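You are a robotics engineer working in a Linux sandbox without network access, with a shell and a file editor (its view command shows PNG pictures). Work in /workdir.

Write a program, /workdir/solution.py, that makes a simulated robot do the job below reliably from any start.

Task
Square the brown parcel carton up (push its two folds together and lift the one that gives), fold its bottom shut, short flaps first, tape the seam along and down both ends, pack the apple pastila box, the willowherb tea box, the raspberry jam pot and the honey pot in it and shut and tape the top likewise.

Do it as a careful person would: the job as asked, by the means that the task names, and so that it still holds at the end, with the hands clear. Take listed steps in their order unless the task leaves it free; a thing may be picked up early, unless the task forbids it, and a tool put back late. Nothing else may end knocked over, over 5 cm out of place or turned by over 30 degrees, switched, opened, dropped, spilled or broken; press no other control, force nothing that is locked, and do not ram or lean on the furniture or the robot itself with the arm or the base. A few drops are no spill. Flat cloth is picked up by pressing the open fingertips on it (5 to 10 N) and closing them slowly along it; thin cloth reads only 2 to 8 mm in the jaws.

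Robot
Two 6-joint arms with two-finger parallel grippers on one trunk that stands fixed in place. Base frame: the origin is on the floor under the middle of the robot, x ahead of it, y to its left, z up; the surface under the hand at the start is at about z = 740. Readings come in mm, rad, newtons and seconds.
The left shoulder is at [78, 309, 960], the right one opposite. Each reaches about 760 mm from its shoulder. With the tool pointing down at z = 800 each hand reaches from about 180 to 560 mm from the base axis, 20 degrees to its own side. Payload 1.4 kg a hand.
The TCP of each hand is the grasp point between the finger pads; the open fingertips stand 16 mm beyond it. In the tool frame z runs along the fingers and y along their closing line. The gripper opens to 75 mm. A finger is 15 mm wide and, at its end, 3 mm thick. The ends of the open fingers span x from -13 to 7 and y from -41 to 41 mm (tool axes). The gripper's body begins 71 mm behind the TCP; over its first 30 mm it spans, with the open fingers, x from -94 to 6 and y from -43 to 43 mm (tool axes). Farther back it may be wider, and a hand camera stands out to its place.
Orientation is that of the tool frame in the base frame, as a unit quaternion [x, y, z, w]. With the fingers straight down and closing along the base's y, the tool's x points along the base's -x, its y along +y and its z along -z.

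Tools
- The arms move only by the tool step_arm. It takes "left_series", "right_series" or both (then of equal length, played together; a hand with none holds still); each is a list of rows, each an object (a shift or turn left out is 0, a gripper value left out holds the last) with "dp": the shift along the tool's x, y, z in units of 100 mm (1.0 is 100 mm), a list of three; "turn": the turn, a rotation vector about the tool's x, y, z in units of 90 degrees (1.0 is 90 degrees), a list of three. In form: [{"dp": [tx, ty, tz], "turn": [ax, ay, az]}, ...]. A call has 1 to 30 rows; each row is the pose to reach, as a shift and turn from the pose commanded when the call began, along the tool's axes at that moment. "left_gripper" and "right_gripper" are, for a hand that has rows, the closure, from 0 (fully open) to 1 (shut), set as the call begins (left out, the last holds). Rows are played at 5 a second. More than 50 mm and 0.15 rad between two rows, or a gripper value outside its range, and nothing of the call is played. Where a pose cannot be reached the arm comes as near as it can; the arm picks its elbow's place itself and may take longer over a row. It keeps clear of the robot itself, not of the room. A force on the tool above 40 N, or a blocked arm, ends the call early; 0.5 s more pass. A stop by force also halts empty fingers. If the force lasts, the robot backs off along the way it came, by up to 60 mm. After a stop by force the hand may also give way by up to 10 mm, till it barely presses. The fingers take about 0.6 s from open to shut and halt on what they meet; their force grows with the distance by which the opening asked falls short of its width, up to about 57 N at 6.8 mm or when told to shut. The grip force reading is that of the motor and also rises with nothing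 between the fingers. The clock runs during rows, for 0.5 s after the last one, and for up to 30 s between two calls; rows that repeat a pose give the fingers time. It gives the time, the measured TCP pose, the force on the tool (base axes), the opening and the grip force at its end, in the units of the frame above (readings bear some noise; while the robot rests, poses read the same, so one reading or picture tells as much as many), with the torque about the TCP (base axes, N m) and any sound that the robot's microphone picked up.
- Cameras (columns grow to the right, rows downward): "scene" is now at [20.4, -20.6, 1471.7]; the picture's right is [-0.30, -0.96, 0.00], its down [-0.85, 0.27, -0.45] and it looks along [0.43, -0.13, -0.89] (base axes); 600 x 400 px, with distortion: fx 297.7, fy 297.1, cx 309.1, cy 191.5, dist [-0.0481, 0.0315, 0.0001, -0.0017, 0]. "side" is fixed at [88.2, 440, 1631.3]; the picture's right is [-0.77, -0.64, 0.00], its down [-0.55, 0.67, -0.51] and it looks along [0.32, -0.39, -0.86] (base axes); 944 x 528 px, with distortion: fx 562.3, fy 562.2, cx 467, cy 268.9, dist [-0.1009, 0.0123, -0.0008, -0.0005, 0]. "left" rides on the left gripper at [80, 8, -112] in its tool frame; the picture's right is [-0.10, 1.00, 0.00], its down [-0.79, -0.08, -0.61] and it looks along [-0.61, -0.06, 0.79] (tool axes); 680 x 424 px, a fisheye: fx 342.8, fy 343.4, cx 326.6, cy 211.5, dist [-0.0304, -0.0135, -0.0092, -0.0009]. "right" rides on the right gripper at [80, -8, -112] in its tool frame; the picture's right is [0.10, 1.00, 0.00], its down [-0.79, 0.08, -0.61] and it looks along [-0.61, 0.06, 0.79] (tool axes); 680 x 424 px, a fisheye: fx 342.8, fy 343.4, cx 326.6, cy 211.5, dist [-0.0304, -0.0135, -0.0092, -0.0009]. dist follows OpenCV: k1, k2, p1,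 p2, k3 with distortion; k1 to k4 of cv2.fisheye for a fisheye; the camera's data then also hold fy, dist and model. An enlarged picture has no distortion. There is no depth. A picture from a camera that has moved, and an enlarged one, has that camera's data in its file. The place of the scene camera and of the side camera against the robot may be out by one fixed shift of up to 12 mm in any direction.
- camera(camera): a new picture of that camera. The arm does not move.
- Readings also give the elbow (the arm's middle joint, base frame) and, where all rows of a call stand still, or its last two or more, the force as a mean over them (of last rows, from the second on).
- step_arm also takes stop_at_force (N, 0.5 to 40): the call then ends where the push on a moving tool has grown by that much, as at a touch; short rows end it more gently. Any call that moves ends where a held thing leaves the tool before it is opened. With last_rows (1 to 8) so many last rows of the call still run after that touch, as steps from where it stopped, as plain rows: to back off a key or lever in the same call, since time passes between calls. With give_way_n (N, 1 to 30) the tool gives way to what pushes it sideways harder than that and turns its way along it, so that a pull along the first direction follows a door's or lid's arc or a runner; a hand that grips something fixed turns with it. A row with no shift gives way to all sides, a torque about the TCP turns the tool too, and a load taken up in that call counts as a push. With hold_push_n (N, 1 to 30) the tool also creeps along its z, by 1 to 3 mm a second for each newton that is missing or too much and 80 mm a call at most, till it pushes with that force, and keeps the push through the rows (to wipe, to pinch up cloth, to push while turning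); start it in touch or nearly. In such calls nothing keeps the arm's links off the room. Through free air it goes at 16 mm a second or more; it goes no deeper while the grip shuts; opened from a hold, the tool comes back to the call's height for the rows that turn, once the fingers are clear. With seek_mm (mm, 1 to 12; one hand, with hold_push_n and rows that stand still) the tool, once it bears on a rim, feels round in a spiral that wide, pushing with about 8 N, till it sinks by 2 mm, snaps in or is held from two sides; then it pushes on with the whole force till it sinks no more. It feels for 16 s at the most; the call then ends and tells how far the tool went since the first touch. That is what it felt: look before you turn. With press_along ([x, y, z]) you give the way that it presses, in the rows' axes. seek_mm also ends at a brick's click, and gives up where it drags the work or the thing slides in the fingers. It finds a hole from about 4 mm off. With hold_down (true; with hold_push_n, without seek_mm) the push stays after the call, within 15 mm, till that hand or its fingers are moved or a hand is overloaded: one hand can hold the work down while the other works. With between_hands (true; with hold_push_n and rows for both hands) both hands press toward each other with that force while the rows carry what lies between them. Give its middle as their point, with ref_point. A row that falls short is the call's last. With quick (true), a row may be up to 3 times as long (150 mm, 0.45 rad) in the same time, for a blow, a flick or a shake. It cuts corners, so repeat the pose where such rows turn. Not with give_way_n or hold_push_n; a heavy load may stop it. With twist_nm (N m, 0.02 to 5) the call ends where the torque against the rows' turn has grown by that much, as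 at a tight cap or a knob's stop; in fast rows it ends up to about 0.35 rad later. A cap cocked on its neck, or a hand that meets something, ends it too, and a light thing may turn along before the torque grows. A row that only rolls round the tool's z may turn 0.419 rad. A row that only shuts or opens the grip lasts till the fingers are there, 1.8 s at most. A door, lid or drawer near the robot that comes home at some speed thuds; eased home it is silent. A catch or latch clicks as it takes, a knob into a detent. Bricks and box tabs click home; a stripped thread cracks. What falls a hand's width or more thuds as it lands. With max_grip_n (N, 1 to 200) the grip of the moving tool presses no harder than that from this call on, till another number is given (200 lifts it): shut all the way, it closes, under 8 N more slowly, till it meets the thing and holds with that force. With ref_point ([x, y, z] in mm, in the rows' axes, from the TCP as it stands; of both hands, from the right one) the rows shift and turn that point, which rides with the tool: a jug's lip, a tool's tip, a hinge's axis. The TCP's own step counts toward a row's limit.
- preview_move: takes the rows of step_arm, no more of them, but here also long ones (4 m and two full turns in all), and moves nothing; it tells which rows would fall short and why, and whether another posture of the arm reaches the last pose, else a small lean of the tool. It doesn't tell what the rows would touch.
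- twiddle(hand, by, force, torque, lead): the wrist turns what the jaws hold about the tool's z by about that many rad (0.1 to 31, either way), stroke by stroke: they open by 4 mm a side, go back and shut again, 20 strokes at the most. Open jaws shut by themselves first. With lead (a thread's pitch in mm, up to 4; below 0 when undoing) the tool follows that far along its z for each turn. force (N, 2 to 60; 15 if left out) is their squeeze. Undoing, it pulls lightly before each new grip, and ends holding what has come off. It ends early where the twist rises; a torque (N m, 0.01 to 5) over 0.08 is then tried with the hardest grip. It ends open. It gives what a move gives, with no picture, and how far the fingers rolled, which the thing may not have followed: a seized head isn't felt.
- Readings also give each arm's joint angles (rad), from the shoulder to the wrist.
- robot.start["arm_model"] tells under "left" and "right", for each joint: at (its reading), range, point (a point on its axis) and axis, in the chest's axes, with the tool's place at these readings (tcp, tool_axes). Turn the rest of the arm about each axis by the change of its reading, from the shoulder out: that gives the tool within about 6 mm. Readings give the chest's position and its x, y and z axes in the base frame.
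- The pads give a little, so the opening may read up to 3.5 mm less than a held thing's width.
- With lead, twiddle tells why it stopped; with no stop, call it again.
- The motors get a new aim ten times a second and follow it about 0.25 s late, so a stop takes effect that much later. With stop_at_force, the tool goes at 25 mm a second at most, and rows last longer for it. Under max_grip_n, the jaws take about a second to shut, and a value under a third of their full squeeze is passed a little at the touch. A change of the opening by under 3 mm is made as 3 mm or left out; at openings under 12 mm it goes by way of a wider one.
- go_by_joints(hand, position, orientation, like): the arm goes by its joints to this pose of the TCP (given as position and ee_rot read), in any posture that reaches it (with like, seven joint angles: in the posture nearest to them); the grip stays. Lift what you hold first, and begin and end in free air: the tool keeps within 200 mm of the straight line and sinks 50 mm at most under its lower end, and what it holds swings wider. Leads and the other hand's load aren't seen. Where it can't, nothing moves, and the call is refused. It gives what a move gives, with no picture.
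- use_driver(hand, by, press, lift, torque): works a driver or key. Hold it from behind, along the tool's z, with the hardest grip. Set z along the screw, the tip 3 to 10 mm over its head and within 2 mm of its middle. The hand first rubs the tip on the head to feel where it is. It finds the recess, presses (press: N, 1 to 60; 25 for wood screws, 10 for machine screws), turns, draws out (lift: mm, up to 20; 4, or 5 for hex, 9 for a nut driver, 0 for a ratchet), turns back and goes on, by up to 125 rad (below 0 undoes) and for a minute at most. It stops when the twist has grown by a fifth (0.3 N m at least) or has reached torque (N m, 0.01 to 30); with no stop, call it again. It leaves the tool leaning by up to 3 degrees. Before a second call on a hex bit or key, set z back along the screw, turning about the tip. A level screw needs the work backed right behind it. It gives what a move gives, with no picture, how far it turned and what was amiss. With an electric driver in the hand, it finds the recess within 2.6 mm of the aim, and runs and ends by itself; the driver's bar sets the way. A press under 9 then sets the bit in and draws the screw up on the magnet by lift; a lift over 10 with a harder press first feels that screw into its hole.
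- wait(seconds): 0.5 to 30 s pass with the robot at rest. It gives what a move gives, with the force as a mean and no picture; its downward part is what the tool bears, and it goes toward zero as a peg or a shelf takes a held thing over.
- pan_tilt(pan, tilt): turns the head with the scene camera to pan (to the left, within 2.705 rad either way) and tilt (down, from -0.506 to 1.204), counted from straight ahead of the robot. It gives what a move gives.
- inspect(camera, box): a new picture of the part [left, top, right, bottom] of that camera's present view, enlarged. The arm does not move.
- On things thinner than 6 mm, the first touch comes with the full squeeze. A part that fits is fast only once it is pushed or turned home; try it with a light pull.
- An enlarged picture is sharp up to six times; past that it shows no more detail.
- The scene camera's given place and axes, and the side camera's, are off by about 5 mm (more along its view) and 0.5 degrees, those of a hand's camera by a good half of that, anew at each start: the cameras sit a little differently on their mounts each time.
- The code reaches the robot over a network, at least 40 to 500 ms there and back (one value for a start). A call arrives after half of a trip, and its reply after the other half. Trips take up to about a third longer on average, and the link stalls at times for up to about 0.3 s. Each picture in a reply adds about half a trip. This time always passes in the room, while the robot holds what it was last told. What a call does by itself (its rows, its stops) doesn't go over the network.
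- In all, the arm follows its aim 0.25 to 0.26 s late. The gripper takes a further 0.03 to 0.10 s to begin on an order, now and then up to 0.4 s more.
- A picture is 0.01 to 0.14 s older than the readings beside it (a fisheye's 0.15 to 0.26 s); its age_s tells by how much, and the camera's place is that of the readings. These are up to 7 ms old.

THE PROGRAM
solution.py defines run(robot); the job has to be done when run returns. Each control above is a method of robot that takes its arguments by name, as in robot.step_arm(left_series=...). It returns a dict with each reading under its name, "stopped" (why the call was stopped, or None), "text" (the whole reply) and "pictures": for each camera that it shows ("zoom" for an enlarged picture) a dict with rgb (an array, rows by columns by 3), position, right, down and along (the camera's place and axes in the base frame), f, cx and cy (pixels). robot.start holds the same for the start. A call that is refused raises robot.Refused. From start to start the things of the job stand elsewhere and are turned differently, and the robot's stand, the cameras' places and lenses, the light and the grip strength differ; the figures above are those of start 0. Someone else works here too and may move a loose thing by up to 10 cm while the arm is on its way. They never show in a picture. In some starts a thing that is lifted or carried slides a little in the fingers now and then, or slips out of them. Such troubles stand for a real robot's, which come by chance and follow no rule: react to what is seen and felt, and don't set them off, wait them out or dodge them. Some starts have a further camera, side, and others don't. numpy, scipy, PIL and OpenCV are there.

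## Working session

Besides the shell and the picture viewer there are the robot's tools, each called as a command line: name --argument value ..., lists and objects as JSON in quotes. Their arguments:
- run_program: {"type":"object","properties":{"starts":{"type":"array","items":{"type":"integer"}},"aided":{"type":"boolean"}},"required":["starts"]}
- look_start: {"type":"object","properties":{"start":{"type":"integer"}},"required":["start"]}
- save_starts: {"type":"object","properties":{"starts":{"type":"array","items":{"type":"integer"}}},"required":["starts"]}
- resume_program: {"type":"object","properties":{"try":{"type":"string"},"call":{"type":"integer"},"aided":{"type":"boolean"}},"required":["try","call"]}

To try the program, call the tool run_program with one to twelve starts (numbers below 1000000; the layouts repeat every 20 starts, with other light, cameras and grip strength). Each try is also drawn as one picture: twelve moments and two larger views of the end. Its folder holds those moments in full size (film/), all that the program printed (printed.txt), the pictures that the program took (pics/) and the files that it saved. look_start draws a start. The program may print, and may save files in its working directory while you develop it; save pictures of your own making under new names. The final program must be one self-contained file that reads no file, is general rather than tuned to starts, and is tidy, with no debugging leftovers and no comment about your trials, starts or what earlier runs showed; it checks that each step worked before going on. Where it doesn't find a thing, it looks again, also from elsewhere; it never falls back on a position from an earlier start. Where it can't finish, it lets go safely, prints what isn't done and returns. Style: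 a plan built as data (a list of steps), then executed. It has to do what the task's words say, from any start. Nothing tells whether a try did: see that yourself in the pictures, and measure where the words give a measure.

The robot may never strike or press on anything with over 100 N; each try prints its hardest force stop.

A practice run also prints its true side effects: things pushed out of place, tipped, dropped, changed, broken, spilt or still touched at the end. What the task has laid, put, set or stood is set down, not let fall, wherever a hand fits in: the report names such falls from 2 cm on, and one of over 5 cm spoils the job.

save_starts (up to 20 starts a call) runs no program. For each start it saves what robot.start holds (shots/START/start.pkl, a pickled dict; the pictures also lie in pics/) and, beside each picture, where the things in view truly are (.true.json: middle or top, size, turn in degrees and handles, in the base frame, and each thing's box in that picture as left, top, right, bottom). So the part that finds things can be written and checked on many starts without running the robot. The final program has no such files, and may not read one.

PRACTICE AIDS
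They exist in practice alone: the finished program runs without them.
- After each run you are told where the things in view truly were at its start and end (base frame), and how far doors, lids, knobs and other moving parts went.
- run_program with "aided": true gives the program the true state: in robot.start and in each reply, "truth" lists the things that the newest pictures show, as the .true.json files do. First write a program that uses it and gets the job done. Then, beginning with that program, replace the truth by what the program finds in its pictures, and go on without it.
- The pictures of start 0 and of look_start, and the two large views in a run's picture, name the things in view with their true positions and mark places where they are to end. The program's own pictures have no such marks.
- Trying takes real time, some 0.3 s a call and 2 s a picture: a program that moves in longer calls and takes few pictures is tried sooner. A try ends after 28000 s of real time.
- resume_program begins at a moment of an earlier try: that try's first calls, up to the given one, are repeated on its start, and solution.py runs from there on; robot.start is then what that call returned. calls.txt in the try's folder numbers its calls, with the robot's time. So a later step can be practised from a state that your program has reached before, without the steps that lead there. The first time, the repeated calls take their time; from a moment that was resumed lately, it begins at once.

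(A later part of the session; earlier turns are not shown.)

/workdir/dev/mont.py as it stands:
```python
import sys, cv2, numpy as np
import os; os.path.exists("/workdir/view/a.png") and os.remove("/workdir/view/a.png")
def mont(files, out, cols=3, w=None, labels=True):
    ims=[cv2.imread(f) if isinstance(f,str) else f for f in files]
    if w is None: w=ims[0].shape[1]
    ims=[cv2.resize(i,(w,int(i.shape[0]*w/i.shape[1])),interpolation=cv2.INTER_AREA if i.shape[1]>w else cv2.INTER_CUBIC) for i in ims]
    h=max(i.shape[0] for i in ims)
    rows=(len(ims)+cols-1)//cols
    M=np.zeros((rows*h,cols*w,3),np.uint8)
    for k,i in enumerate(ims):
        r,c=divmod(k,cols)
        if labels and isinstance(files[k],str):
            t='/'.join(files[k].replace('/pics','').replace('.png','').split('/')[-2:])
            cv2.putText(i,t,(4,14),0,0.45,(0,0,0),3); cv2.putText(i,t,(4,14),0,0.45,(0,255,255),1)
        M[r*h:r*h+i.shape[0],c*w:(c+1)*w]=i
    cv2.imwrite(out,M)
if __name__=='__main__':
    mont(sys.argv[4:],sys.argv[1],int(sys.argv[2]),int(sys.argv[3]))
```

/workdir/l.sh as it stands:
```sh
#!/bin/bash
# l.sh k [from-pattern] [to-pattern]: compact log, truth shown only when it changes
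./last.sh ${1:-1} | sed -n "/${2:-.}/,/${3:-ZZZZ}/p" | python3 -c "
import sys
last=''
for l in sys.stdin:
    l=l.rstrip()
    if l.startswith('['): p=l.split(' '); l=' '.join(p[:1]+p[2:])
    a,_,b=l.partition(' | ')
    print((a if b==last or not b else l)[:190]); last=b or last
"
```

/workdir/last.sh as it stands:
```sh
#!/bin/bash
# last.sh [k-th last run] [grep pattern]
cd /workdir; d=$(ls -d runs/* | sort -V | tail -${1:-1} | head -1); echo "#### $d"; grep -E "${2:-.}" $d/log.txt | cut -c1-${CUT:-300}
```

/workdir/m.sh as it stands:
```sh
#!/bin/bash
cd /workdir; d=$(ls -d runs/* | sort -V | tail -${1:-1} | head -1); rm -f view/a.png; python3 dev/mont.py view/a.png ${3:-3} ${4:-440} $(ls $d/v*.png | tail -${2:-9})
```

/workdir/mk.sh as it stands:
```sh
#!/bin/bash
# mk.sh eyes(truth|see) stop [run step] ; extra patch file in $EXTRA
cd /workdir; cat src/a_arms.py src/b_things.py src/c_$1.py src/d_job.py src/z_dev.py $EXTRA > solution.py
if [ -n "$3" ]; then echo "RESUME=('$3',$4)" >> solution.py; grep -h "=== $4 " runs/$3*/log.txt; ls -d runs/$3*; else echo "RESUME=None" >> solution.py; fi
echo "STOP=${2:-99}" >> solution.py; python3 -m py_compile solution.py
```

```bash
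cd /workdir && ./l.sh 1 | cut -c1-150; ./m.sh 1 12 4 340
```

```text
#### runs/069_start2
=== 26 @286 set the carton straight t=616 cpu=1
[287] L(253,16,880) e(-4,-2,-44) F(1,-2,0) o0 R(369,-245,920) e(-4,4,-4) F(0,-1,0) o0 | c(335,-169,792) y29 t90 ft6
[288] see carton (269,-205,30) err(-3,-1,1) k90 f(0,0,1,1) 1.0/0.02 0.9/0.68
[289] L(193,-83,884) e(-4,-3,-40) F(0,3,-1) o0 R(340,-326,922) e(-2,4,-2) F(-2,2,-1) o0
[290] see carton (269,-208,31) err(-3,-4,2) k90 f(0,0,1,1) 0.8/0.59 0.8/0.59
[291] L(194,-90,850) e(-13,15,22) F(0,1,0) o0 R(332,-313,858) e(0,-2,30) F(0,-2,0) o0 | c(335,-169,792) y29 t90 ft6 left hand out of reach, approached
[292] L(189,-91,843) e(-25,27,15) F(0,0,0) o0 R(326,-306,850) e(2,-9,22) F(-1,0,0) o0 | c(335,-169,792) y29 t90 ft6 left hand out of reach, approached
[293] L(199,-116,848) e(-15,2,20) F(-9,15,11) o0 R(313,-292,843) e(-10,5,15) F(5,-18,12) o0 | c(335,-164,792) y28 t90 ft6 left hand out of reach, appr
[294] L(346,-104,821) e(-79,-14,-10) F(-9,12,6) o0 R(438,-294,844) e(13,6,13) F(2,-12,2) o0 | c(446,-172,792) y27 t90 ft6 rt3
[295] L(390,-92,821) e(-35,-2,-10) F(-5,10,5) o0 R(440,-294,843) e(15,6,12) F(2,-10,6) o0 | c(476,-177,792) y14 t90 ft6
[296] L(438,-44,813) e(13,21,-15) F(2,-1,1) o0 R(410,-320,817) e(-15,5,-11) F(0,0,-1) o0 | c(487,-181,792) y5 t90 ft6
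[297] L(452,-22,945) e(27,18,-25) F(-1,1,-1) o0 R(410,-349,957) e(-15,1,-13) F(-1,1,-2) o0
[298] see carton (414,-188,5) err(-1,0,0) k90 f(0,0,2,1) 1.0/0.78 1.0/0.78
[301] L(401,-43,920) e(0,1,-4) F(1,-1,1) o0 R(427,-332,923) e(-1,0,-1) F(1,-1,1) o0
[302] see carton (414,-188,5) err(-1,0,0) k90 f(0,1,2,1) 1.0/0.78 1.0/0.79
[303] L(401,-66,829) e(-1,1,1) F(0,1,1) o0 R(424,-308,830) e(-1,0,2) F(0,1,1) o0
[304] L(403,-81,829) e(-1,2,1) F(-2,4,0) o0 R(421,-295,825) e(-3,-3,-3) F(0,-3,0) o0
[305] L(403,-85,832) e(-1,-2,4) F(-3,14,2) o0 R(419,-291,826) e(-5,1,-2) F(2,-12,0) o0
[306] L(419,-90,831) e(-6,0,0) F(-4,15,2) o0 R(421,-298,826) e(-4,2,-5) F(2,-12,-2) o0 | c(496,-191,792) y1 t90 ft6
[307] L(422,-91,832) e(-3,-1,1) F(-3,15,1) o0 R(421,-299,826) e(-4,1,-5) F(0,-11,-2) o0 | c(497,-194,792) y0 t90 ft6
[308] L(428,-65,824) e(3,0,-4) F(2,-1,-1) o0 R(429,-326,834) e(4,-1,6) F(-2,2,0) o0
[309] L(431,-40,969) e(6,0,-1) F(0,0,0) o0 R(425,-352,973) e(0,-2,3) F(2,0,0) o0
[310] see carton (424,-195,1) err(-1,-1,1) k90 f(0,1,2,1) 1.0/0.79 1.0/0.79
=== 27 @310 fold the left top flap t=650 cpu=3
[311] L(281,481,963) e(-2,-1,-1) F(0,0,-1) o0
[312] R(413,-92,940) e(-1,2,1) F(0,-1,0) o50
[313] see carton (425,-196,1) err(-1,-1,1) k90 f(0,1,2,1) 0.3/1.00
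[314] R(413,-93,889) e(0,1,0) F(-2,-2,-1) o50
[315] R(413,-96,890) e(-1,-2,1) F(-2,-2,0) o3 | c(497,-193,792) y0 t90 ft6
[316] R(423,-132,891) e(9,4,26) F(-4,2,23) o29 | c(504,-234,792) y-2 t90 ft6 lt3
[317] R(424,-132,889) e(9,16,41) F(-6,6,25) o29
[318] R(428,-125,869) e(14,33,55) F(-2,2,18) o41 | c(504,-234,792) y-2 t90 ft3 lt3
[319] R(416,-147,871) e(2,0,-83) F(0,2,1) o39 | c(499,-245,792) y1 t90 ft3 lt3 stopped in row 4 (right hand): the held thing left the tool; the comman
[320] see carton NONE 0.7/0.21 0.4/0.67
[321] see carton (428,-246,2) err(1,0,1) k90 f(56,0,0,0) 0.5/1.00
=== 28 @321 fold the right top flap t=670 cpu=3
[322] L(423,-100,895) e(0,-4,2) F(-1,2,0) o60 R(460,-406,991) e(29,-18,33) F(1,0,4) o3 | c(518,-401,845) y268 t71 ft4 lt-11
[323] L(424,-127,827) e(0,-3,1) F(-3,3,1) o60 R(467,-389,984) e(36,-18,81) F(0,-6,19) o3 | c(524,-391,847) y-78 t73 ft4 lt3
[324] L(427,-128,829) e(3,-5,3) F(0,0,1) o60 R(466,-386,978) e(35,-15,75) F(-1,-9,28) o3 | c(524,-390,848) y-77 t73 ft4 lt3
[325] L(423,-157,841) e(-2,-16,15) F(-3,2,2) o60 R(470,-359,981) e(40,-16,78) F(-2,-11,32) o3 | c(526,-379,849) y-67 t76 ft4 lt3
[326] L(425,-159,844) e(1,-18,18) F(0,0,-1) o60 R(484,-345,992) e(55,-24,98) F(-2,0,3) o3 | c(540,-369,850) y-64 t79 ft4 lt3 stopped in row 3 (right h
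[327] L(421,-148,830) e(-4,-7,4) F(0,-1,0) o60 R(500,-332,979) e(71,-32,108) F(-5,-6,32) o3 | c(547,-367,849) y-68 t77 ft4 lt3
[328] L(422,-143,826) e(-3,-2,0) F(0,1,1) o60 R(521,-338,993) e(93,-45,150) F(-1,0,2) o3 | c(564,-368,848) y-75 t75 ft4 stopped in row 3 (right hand):
[329] L(421,-80,887) e(-2,1,-6) F(1,-2,-2) o60 R(503,-306,983) e(85,-29,70) F(5,-3,11) o5 | c(559,-351,851) y-59 t83 ft4
[330] see carton NONE 1.0/0.07 0.6/0.25
[331] see carton NONE 0.9/0.16 0.7/0.38
[332] L(281,481,966) e(-1,0,2) F(0,0,-2) o60 R(190,-560,980) e(-2,13,5) F(2,0,-2) o3 | c(267,-611,844) y167 t90 ft4 lt-90
[333] see carton NONE 1.0/0.00 1.0/0.26
   !! reach left (513,-139,1027) q(-44,52,32,55,105,97) -0.00
[334] L(516,-148,1016) e(-2,1,1) F(-2,1,-2) o60 | c(266,-612,844) y166 t90 ft4 lt-91
[335] see carton NONE 0.8/0.01 0.8/0.19
[336] L(280,480,964) e(-2,-2,0) F(0,0,-1) o60 | c(265,-612,844) y168 t90 ft4 lt-91
   !! reach right (326,-324,1003) q(-15,14,86,88,68,-26) -0.01
[337] R(330,-348,980) e(2,-57,-11) F(0,-1,-2) o3 | c(407,-384,841) y-2 t85 ft4 lt-19 right hand out of reach, approached as far as the arm can: row 12
   !! reach right (330,-326,1000) q(-15,16,85,88,69,-25) -0.01
[339] R(339,-299,986) e(11,-8,-5) F(-1,1,-2) o3 | c(428,-296,847) y15 t90 ft4 lt-24
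[340] see carton NONE 0.7/0.12 0.7/0.50
   !! reach right (326,-324,1003) q(-15,14,86,88,68,-26) -0.01
[341] R(189,-557,975) e(-2,16,1) F(0,1,0) o3 | c(276,-609,846) y97 t91 ft4 lt-92
TROUBLE the carton is not seen as it should be
```

View /workdir/view/a.png

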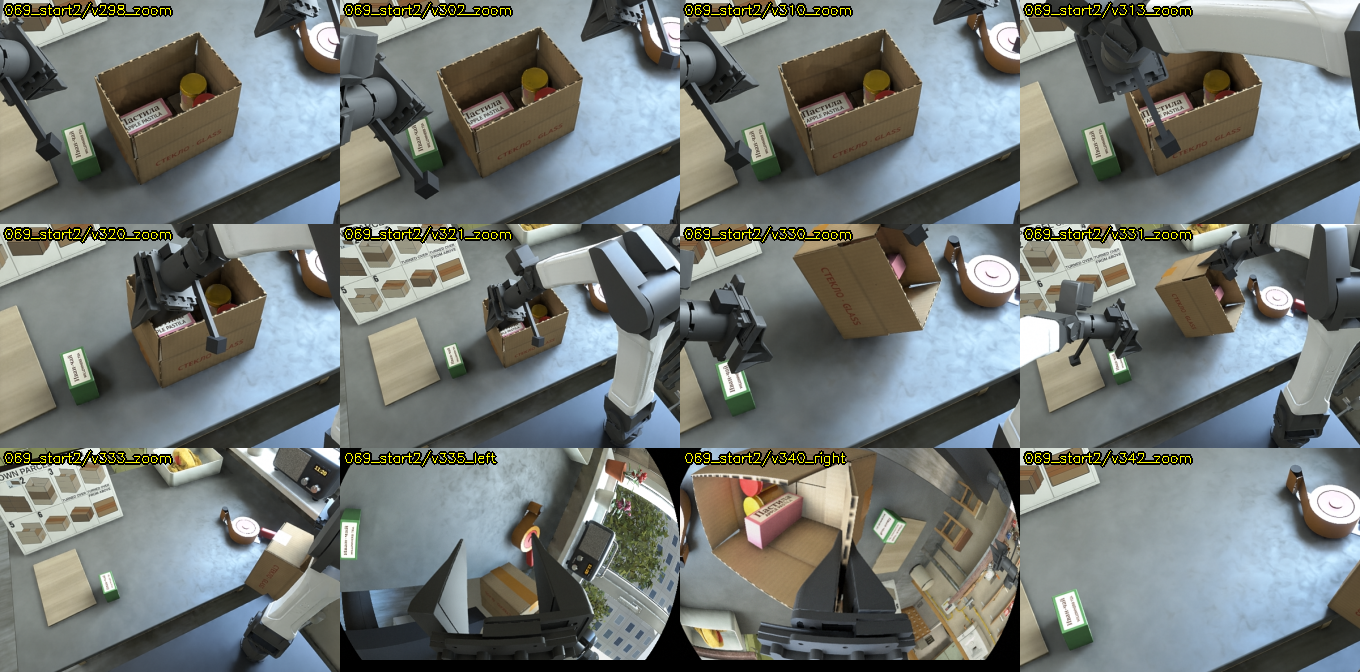

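```bash
cd /workdir; ./mk.sh see 99 068_start2 27
```

```text
=== 27 @314 fold the left top flap t=654 cpu=4
runs/068_start2
```

resume_program --try "068_start2" --call 314 --aided true

```text
start 2: the program ran to its end; ended at 797 s after 60 calls; force stops 0; side effects: parcel back top is still touched; picture: runs/070_start2/film.png
truly, at the start (base frame, mm): brown parcel carton middle [441.0, -173.0, 742.0], turned -102.0 degrees; apple pastila box middle [530.0, 130.0, 765.0], turned -86.0 degrees; brown parcel carton inside top [398.0, -164.0, 813.0], turned -102.0 degrees; willowherb tea box middle [613.0, 136.0, 783.0], turned -86.0 degrees; raspberry jam pot middle [439.0, 168.0, 785.0], turned -86.0 degrees; honey pot middle [445.0, 80.0, 785.0], turned -86.0 degrees; brown parcel carton left bottom flap middle [367.0, -127.0, 748.0], turned to 0.0 degrees (shut 90.0, open 0.0); brown parcel carton front bottom flap middle [357.0, -155.0, 742.0], turned to 0.0 degrees (shut 90.0, open 0.0); brown parcel carton back bottom flap middle [328.0, -292.0, 751.0], turned to 0.0 degrees (shut 90.0, open 0.0); brown parcel carton left wall middle [448.0, -144.0, 748.0], turned to 2.0 degrees (shut 90.0, open 0.0); brown parcel carton right bottom flap middle [326.0, -323.0, 744.0], turned to -0.0 degrees (shut 90.0, open 0.0); brown parcel carton back wall middle [412.0, -310.0, 751.0], turned to 178.0 degrees (shut 90.0, open 0.0); brown parcel carton right wall middle [406.0, -340.0, 744.0], turned to 2.0 degrees (shut 90.0, open 0.0); brown parcel carton left top flap middle [528.0, -161.0, 748.0], turned to 0.0 degrees (shut 90.0, open 0.0); brown parcel carton front top flap middle [526.0, -191.0, 742.0], turned to 0.0 degrees (shut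 90.0, open 0.0); parcel goods board middle [522.0, 129.0, 744.0], turned -86.0 degrees
truly, at the end (base frame, mm): brown parcel carton middle [348.0, -203.0, 772.0], turned -72.0 degrees; apple pastila box middle [312.0, -180.0, 807.0], turned -73.0 degrees; brown parcel carton inside top [312.0, -237.0, 840.0], turned -72.0 degrees; willowherb tea box middle [404.0, -21.0, 775.0], turned -27.0 degrees; raspberry jam pot middle [371.0, -295.0, 823.0], turned -68.0 degrees; honey pot middle [364.0, -277.0, 776.0], turned 108.0 degrees; brown parcel carton back top flap middle [439.0, -226.0, 929.0], turned to -37.2 degrees (shut 90.0, open 0.0); brown parcel carton left top flap middle [396.0, -139.0, 862.0], turned to 59.2 degrees (shut 90.0, open 0.0); brown parcel carton back wall middle [362.0, -244.0, 909.0], turned to 90.1 degrees (shut 90.0, open 0.0); brown parcel carton left wall middle [325.0, -131.0, 871.0], turned to 89.9 degrees (shut 90.0, open 0.0); brown parcel carton left bottom flap middle [291.0, -178.0, 860.0], turned to 89.7 degrees (shut 90.0, open 0.0); brown parcel carton back bottom flap middle [310.0, -250.0, 875.0], turned to 89.9 degrees (shut 90.0, open 0.0); brown parcel carton front top flap middle [430.0, -177.0, 773.0], turned to 1.4 degrees (shut 90.0, open 0.0); brown parcel carton right bottom flap middle [330.0, -298.0, 820.0], turned to 89.7 degrees (shut 90.0, open 0.0); brown parcel carton right top flap middle [450.0, -273.0, 816.0], turned to 37.7 degrees (shut 90.0, open 0.0); brown parcel carton front bottom flap middle [303.0, -229.0, 806.0], turned to 89.9 degrees (shut 90.0, open 0.0)
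truly, parts that move: brown parcel carton left bottom flap turns from 90 (shut) to 0 (open) degrees: 0 at the start, 0 to 89.8 on the way, 89.7 at the end; brown parcel carton front bottom flap turns from 90 (shut) to 0 (open) degrees: 0 at the start, 0 to 90.1 on the way, 89.9 at the end; brown parcel carton back bottom flap turns from 90 (shut) to 0 (open) degrees: 0 at the start, 0 to 90.1 on the way, 89.9 at the end; brown parcel carton left wall turns from 90 (shut) to 0 (open) degrees: 2 at the start, 2 to 89.9 on the way, 89.9 at the end; brown parcel carton right bottom flap turns from 90 (shut) to 0 (open) degrees: -0 at the start, -0 to 89.8 on the way, 89.7 at the end; brown parcel carton back wall turns from 90 (shut) to 0 (open) degrees: 178 at the start, 90.1 to 178 on the way, 90.1 at the end; brown parcel carton right wall turns from 90 (shut) to 0 (open) degrees: 2 at the start, 2 to 89.6 on the way, 89.6 at the end; brown parcel carton left top flap turns from 90 (shut) to 0 (open) degrees: 0 at the start, -1 to 110.6 on the way, 59.2 at the end
```

```bash
cd /workdir; ./l.sh 1 | cut -c1-150 | head -90; ./m.sh 1 12 4 340
```

```text
#### runs/070_start2
=== 27 @314 fold the left top flap t=654 cpu=1
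[315] L(276,480,947) e(-6,-1,-17) F(0,-1,-2) o0 | c(374,-250,792) y-23 t90 rt38
[316] R(392,-95,938) e(-6,3,-1) F(2,0,0) o50
[317] see carton NONE 0.2/0.05 0.4/0.67
[318] see carton NONE 0.3/0.02 0.8/0.26
[319] R(193,-572,969) e(2,1,-5) F(0,1,0) o50
[320] see carton (306,-224,-23) err(-2,-2,0) k90 f(-1,0,1,1) 1.0/0.12 1.0/0.73
[321] R(332,-123,939) e(-5,3,0) F(0,0,2) o50
[322] see carton (306,-224,-22) err(-2,-2,1) k90 f(-1,0,1,1) 0.3/0.89
[323] R(331,-123,889) e(-5,4,0) F(0,0,0) o50
[324] R(332,-125,886) e(-3,2,-3) F(-1,-1,0) o50
[325] R(333,-127,886) e(-3,-1,-3) F(-1,-1,4) o3
[326] R(318,-163,862) e(-2,2,-3) F(-2,3,10) o3 | c(377,-250,792) y-23 t90 lt61 rt38
[327] R(319,-166,859) e(3,10,12) F(-3,9,20) o14 | c(378,-253,792) y-23 t90 lt56 rt39
[328] R(311,-178,819) e(0,7,5) F(-1,1,7) o40 | c(378,-254,792) y-23 t90 lt111 rt37
[329] R(317,-175,955) e(2,0,1) F(0,-1,0) o40 | c(378,-254,792) y-23 t90 lt60 rt37
[330] see carton (310,-229,-22) err(-2,-2,1) k90 f(56,0,0,0) 0.4/0.87
=== 28 @330 fold the right top flap t=685 cpu=2
[331] L(362,-91,858) e(-4,-1,-35) F(-1,0,0) o60 R(253,-356,954) e(-1,3,-4) F(1,0,1) o0
[332] L(343,-111,791) e(-13,4,-35) F(1,-1,0) o60 R(259,-340,899) e(-2,4,-4) F(-1,-1,1) o0
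[333] L(347,-107,795) e(-9,8,-31) F(2,-1,-1) o60 R(259,-340,900) e(-2,3,-3) F(0,0,-1) o0
[334] L(344,-137,813) e(-5,-6,-13) F(4,1,-1) o60 R(268,-307,906) e(-4,11,3) F(0,-1,0) o0 | c(374,-263,792) y-22 t90 lt60 rt37
[335] L(344,-137,813) e(-5,-6,-13) F(1,2,-1) o60 R(273,-287,892) e(-7,10,-1) F(-1,-2,1) o0 | c(374,-263,792) y-22 t90 lt60 rt44
[336] L(345,-136,812) e(-4,-4,-14) F(2,2,-1) o60 R(280,-273,869) e(-7,5,-2) F(-4,-6,8) o0 | c(374,-263,792) y-22 t90 lt60 rt68
[337] L(351,-125,806) e(1,6,-20) F(1,2,0) o60 R(292,-261,866) e(2,10,23) F(-12,-9,25) o0 | c(386,-258,792) y-24 t90 bt6 lt60 rt70
[338] L(370,-70,876) e(-2,5,-17) F(0,0,-2) o60 R(288,-250,919) e(1,2,6) F(0,-1,-1) o0 | c(386,-258,792) y-24 t90 lt60 rt38
[339] see carton (317,-231,-23) err(-3,-2,1) k90 f(56,54,0,0) 0.8/0.96
   !! reach right (323,-177,918) q(4,-22,155,14,65,118) -0.03
[340] R(328,-165,911) e(-3,4,5) F(-2,-1,-1) o0
   !! reach right (323,-177,918) q(4,-22,155,14,65,118) -0.03
[341] R(331,-167,908) e(0,3,2) F(-2,0,1) o0
   !! reach right (323,-177,909) q(4,-21,157,11,65,118) -0.03
[342] R(329,-168,849) e(0,6,4) F(1,2,7) o0 | c(371,-268,792) y-12 t90 lt84 rt64
=== 29 @342 fold the far top flap t=706 cpu=2
[343] L(444,-108,860) e(-4,0,-44) F(-4,2,2) o52
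[344] L(426,-144,851) e(-7,1,-43) F(0,0,1) o52
[345] L(432,-144,866) e(0,0,-29) F(-1,-1,-1) o52
[346] L(420,-200,891) e(9,-5,2) F(-1,2,0) o52
[347] L(420,-200,890) e(9,-5,1) F(-2,2,0) o0
[348] L(396,-183,842) e(9,2,-39) F(3,-3,1) o0 | c(370,-268,792) y-11 t90 lt84 rt64
[349] R(284,-283,948) e(1,-1,0) F(-1,1,-1) o0 | c(370,-268,792) y-11 t90 lt60 rt38
[350] L(390,-182,844) e(20,-4,-8) F(4,-1,12) o0 | c(367,-265,792) y-9 t90 lt60 rt38
[352] L(394,-187,866) e(13,-4,-10) F(0,0,-1) o0 | c(367,-266,792) y-9 t90 lt60 rt38
[353] L(396,-187,870) e(15,-5,-6) F(1,0,-1) o22 | c(364,-265,792) y-8 t90 lt60 rt38
[354] L(412,-120,874) e(9,-5,-10) F(2,-2,-2) o22
[355] R(193,-570,969) e(2,3,-5) F(-1,2,-1) o0
[356] see carton (291,-257,-8) err(-2,-1,0) k90 f(83,86,42,0) 1.0/0.23 1.0/0.69
=== 30 @356 fold the near top flap t=749 cpu=3
[357] L(235,-82,877) e(-6,2,-27) F(2,0,-1) o52
[358] L(231,-123,870) e(-5,0,-24) F(0,2,2) o52
[359] L(234,-123,876) e(-2,0,-18) F(0,-1,-2) o52
[360] L(227,-176,880) e(-2,2,-10) F(-1,1,2) o52
[361] L(227,-176,878) e(-1,2,-12) F(0,1,0) o3 | c(362,-263,792) y-7 t90 lt60 rt38
[362] L(275,-191,912) e(20,-10,31) F(-1,6,12) o3 | c(381,-274,789) y-6 t72 bt3 lt60 rt38
[363] L(320,-196,931) e(48,-12,79) F(5,3,22) o5 | c(362,-281,781) y-21 t52 bt4 lt60 rt38
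[365] L(278,-194,930) e(17,-12,54) F(1,2,6) o3 | c(343,-281,784) y-15 t59 bt4 lt60 rt38
[366] L(262,-187,897) e(1,-4,21) F(0,2,4) o23 | c(346,-299,791) y-27 t80 bt4 lt71 rt38
[367] L(274,-119,887) e(-2,-6,3) F(1,-3,-1) o24 | c(342,-245,792) y-34 t83 bt4 lt71 rt38
[368] see carton (332,-241,-34) err(49,-35,0) k90 f(83,86,35,51) 0.9/0.19 0.9/0.62
=== 31 @368 set the carton straight t=787 cpu=3
[369] L(406,-159,932) e(-6,-39,8) F(0,-2,4) o6 R(248,-393,931) e(-4,-32,7) F(0,-1,1) o0 | c(352,-211,764) y14 t13 bt-35 lt59 rt38 right hand out of re
[372] L(403,-161,945) e(-9,-41,21) F(-3,0,-1) o3 R(248,-393,931) e(-4,-32,7) F(0,0,1) o0 | c(348,-203,772) y18 t17 bt-37 lt59 rt38 right hand out of r
TROUBLE an arm was stopped on its way
```

View /workdir/view/a.png

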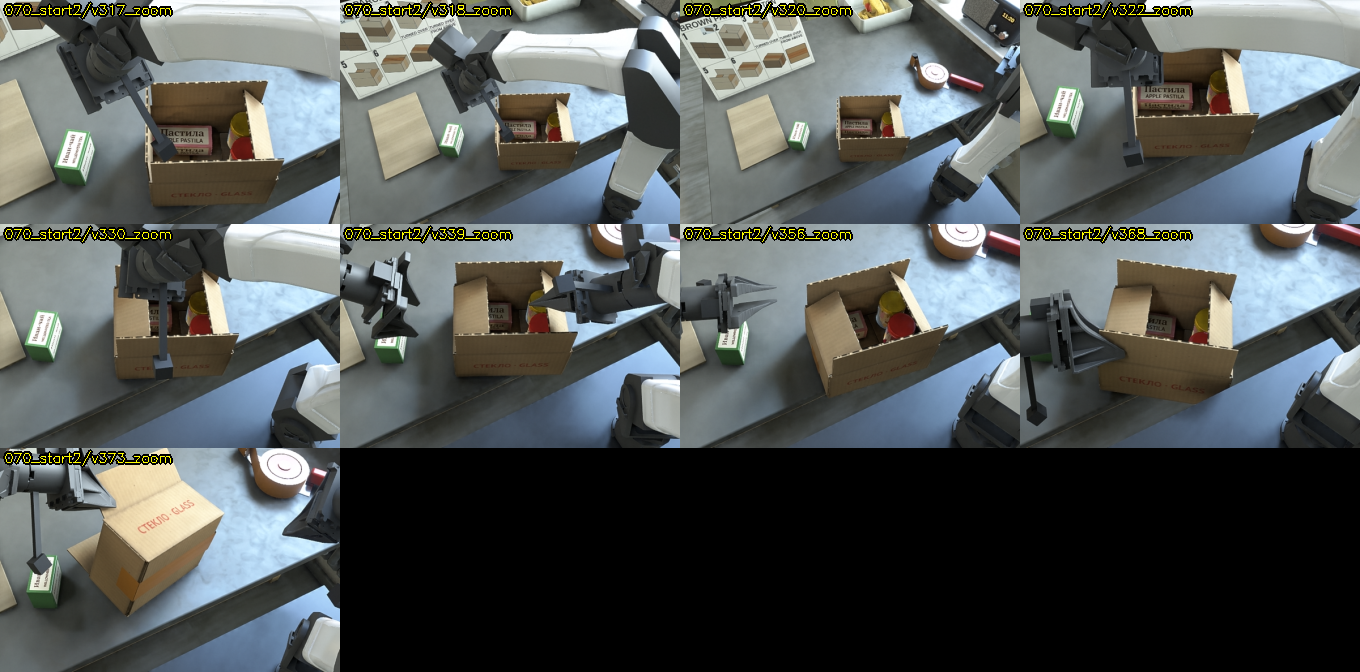

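```bash
cd /workdir && wc -l src/*.py && cat mk.sh l.sh
```

```text
  338 src/a_arms.py
  162 src/b_things.py
  254 src/c_see.py
  589 src/d_job.py
   83 src/z_dev.py
 1426 total
#!/bin/bash
# mk.sh eyes(truth|see) stop [run step] ; extra patch file in $EXTRA
cd /workdir; cat src/a_arms.py src/b_things.py src/c_$1.py src/d_job.py src/z_dev.py $EXTRA > solution.py
if [ -n "$3" ]; then echo "RESUME=('$3',$4)" >> solution.py; grep -h "=== $4 " runs/$3*/log.txt; ls -d runs/$3*; else echo "RESUME=None" >> solution.py; fi
echo "STOP=${2:-99}" >> solution.py; python3 -m py_compile solution.py
#!/bin/bash
# l.sh k [from-pattern] [to-pattern]: compact log, truth shown only when it changes
./last.sh ${1:-1} | sed -n "/${2:-.}/,/${3:-ZZZZ}/p" | python3 -c "
import sys
last=''
for l in sys.stdin:
    l=l.rstrip()
    if l.startswith('['): p=l.split(' '); l=' '.join(p[:1]+p[2:])
    a,_,b=l.partition(' | ')
    print((a if b==last or not b else l)[:190]); last=b or last
"
```

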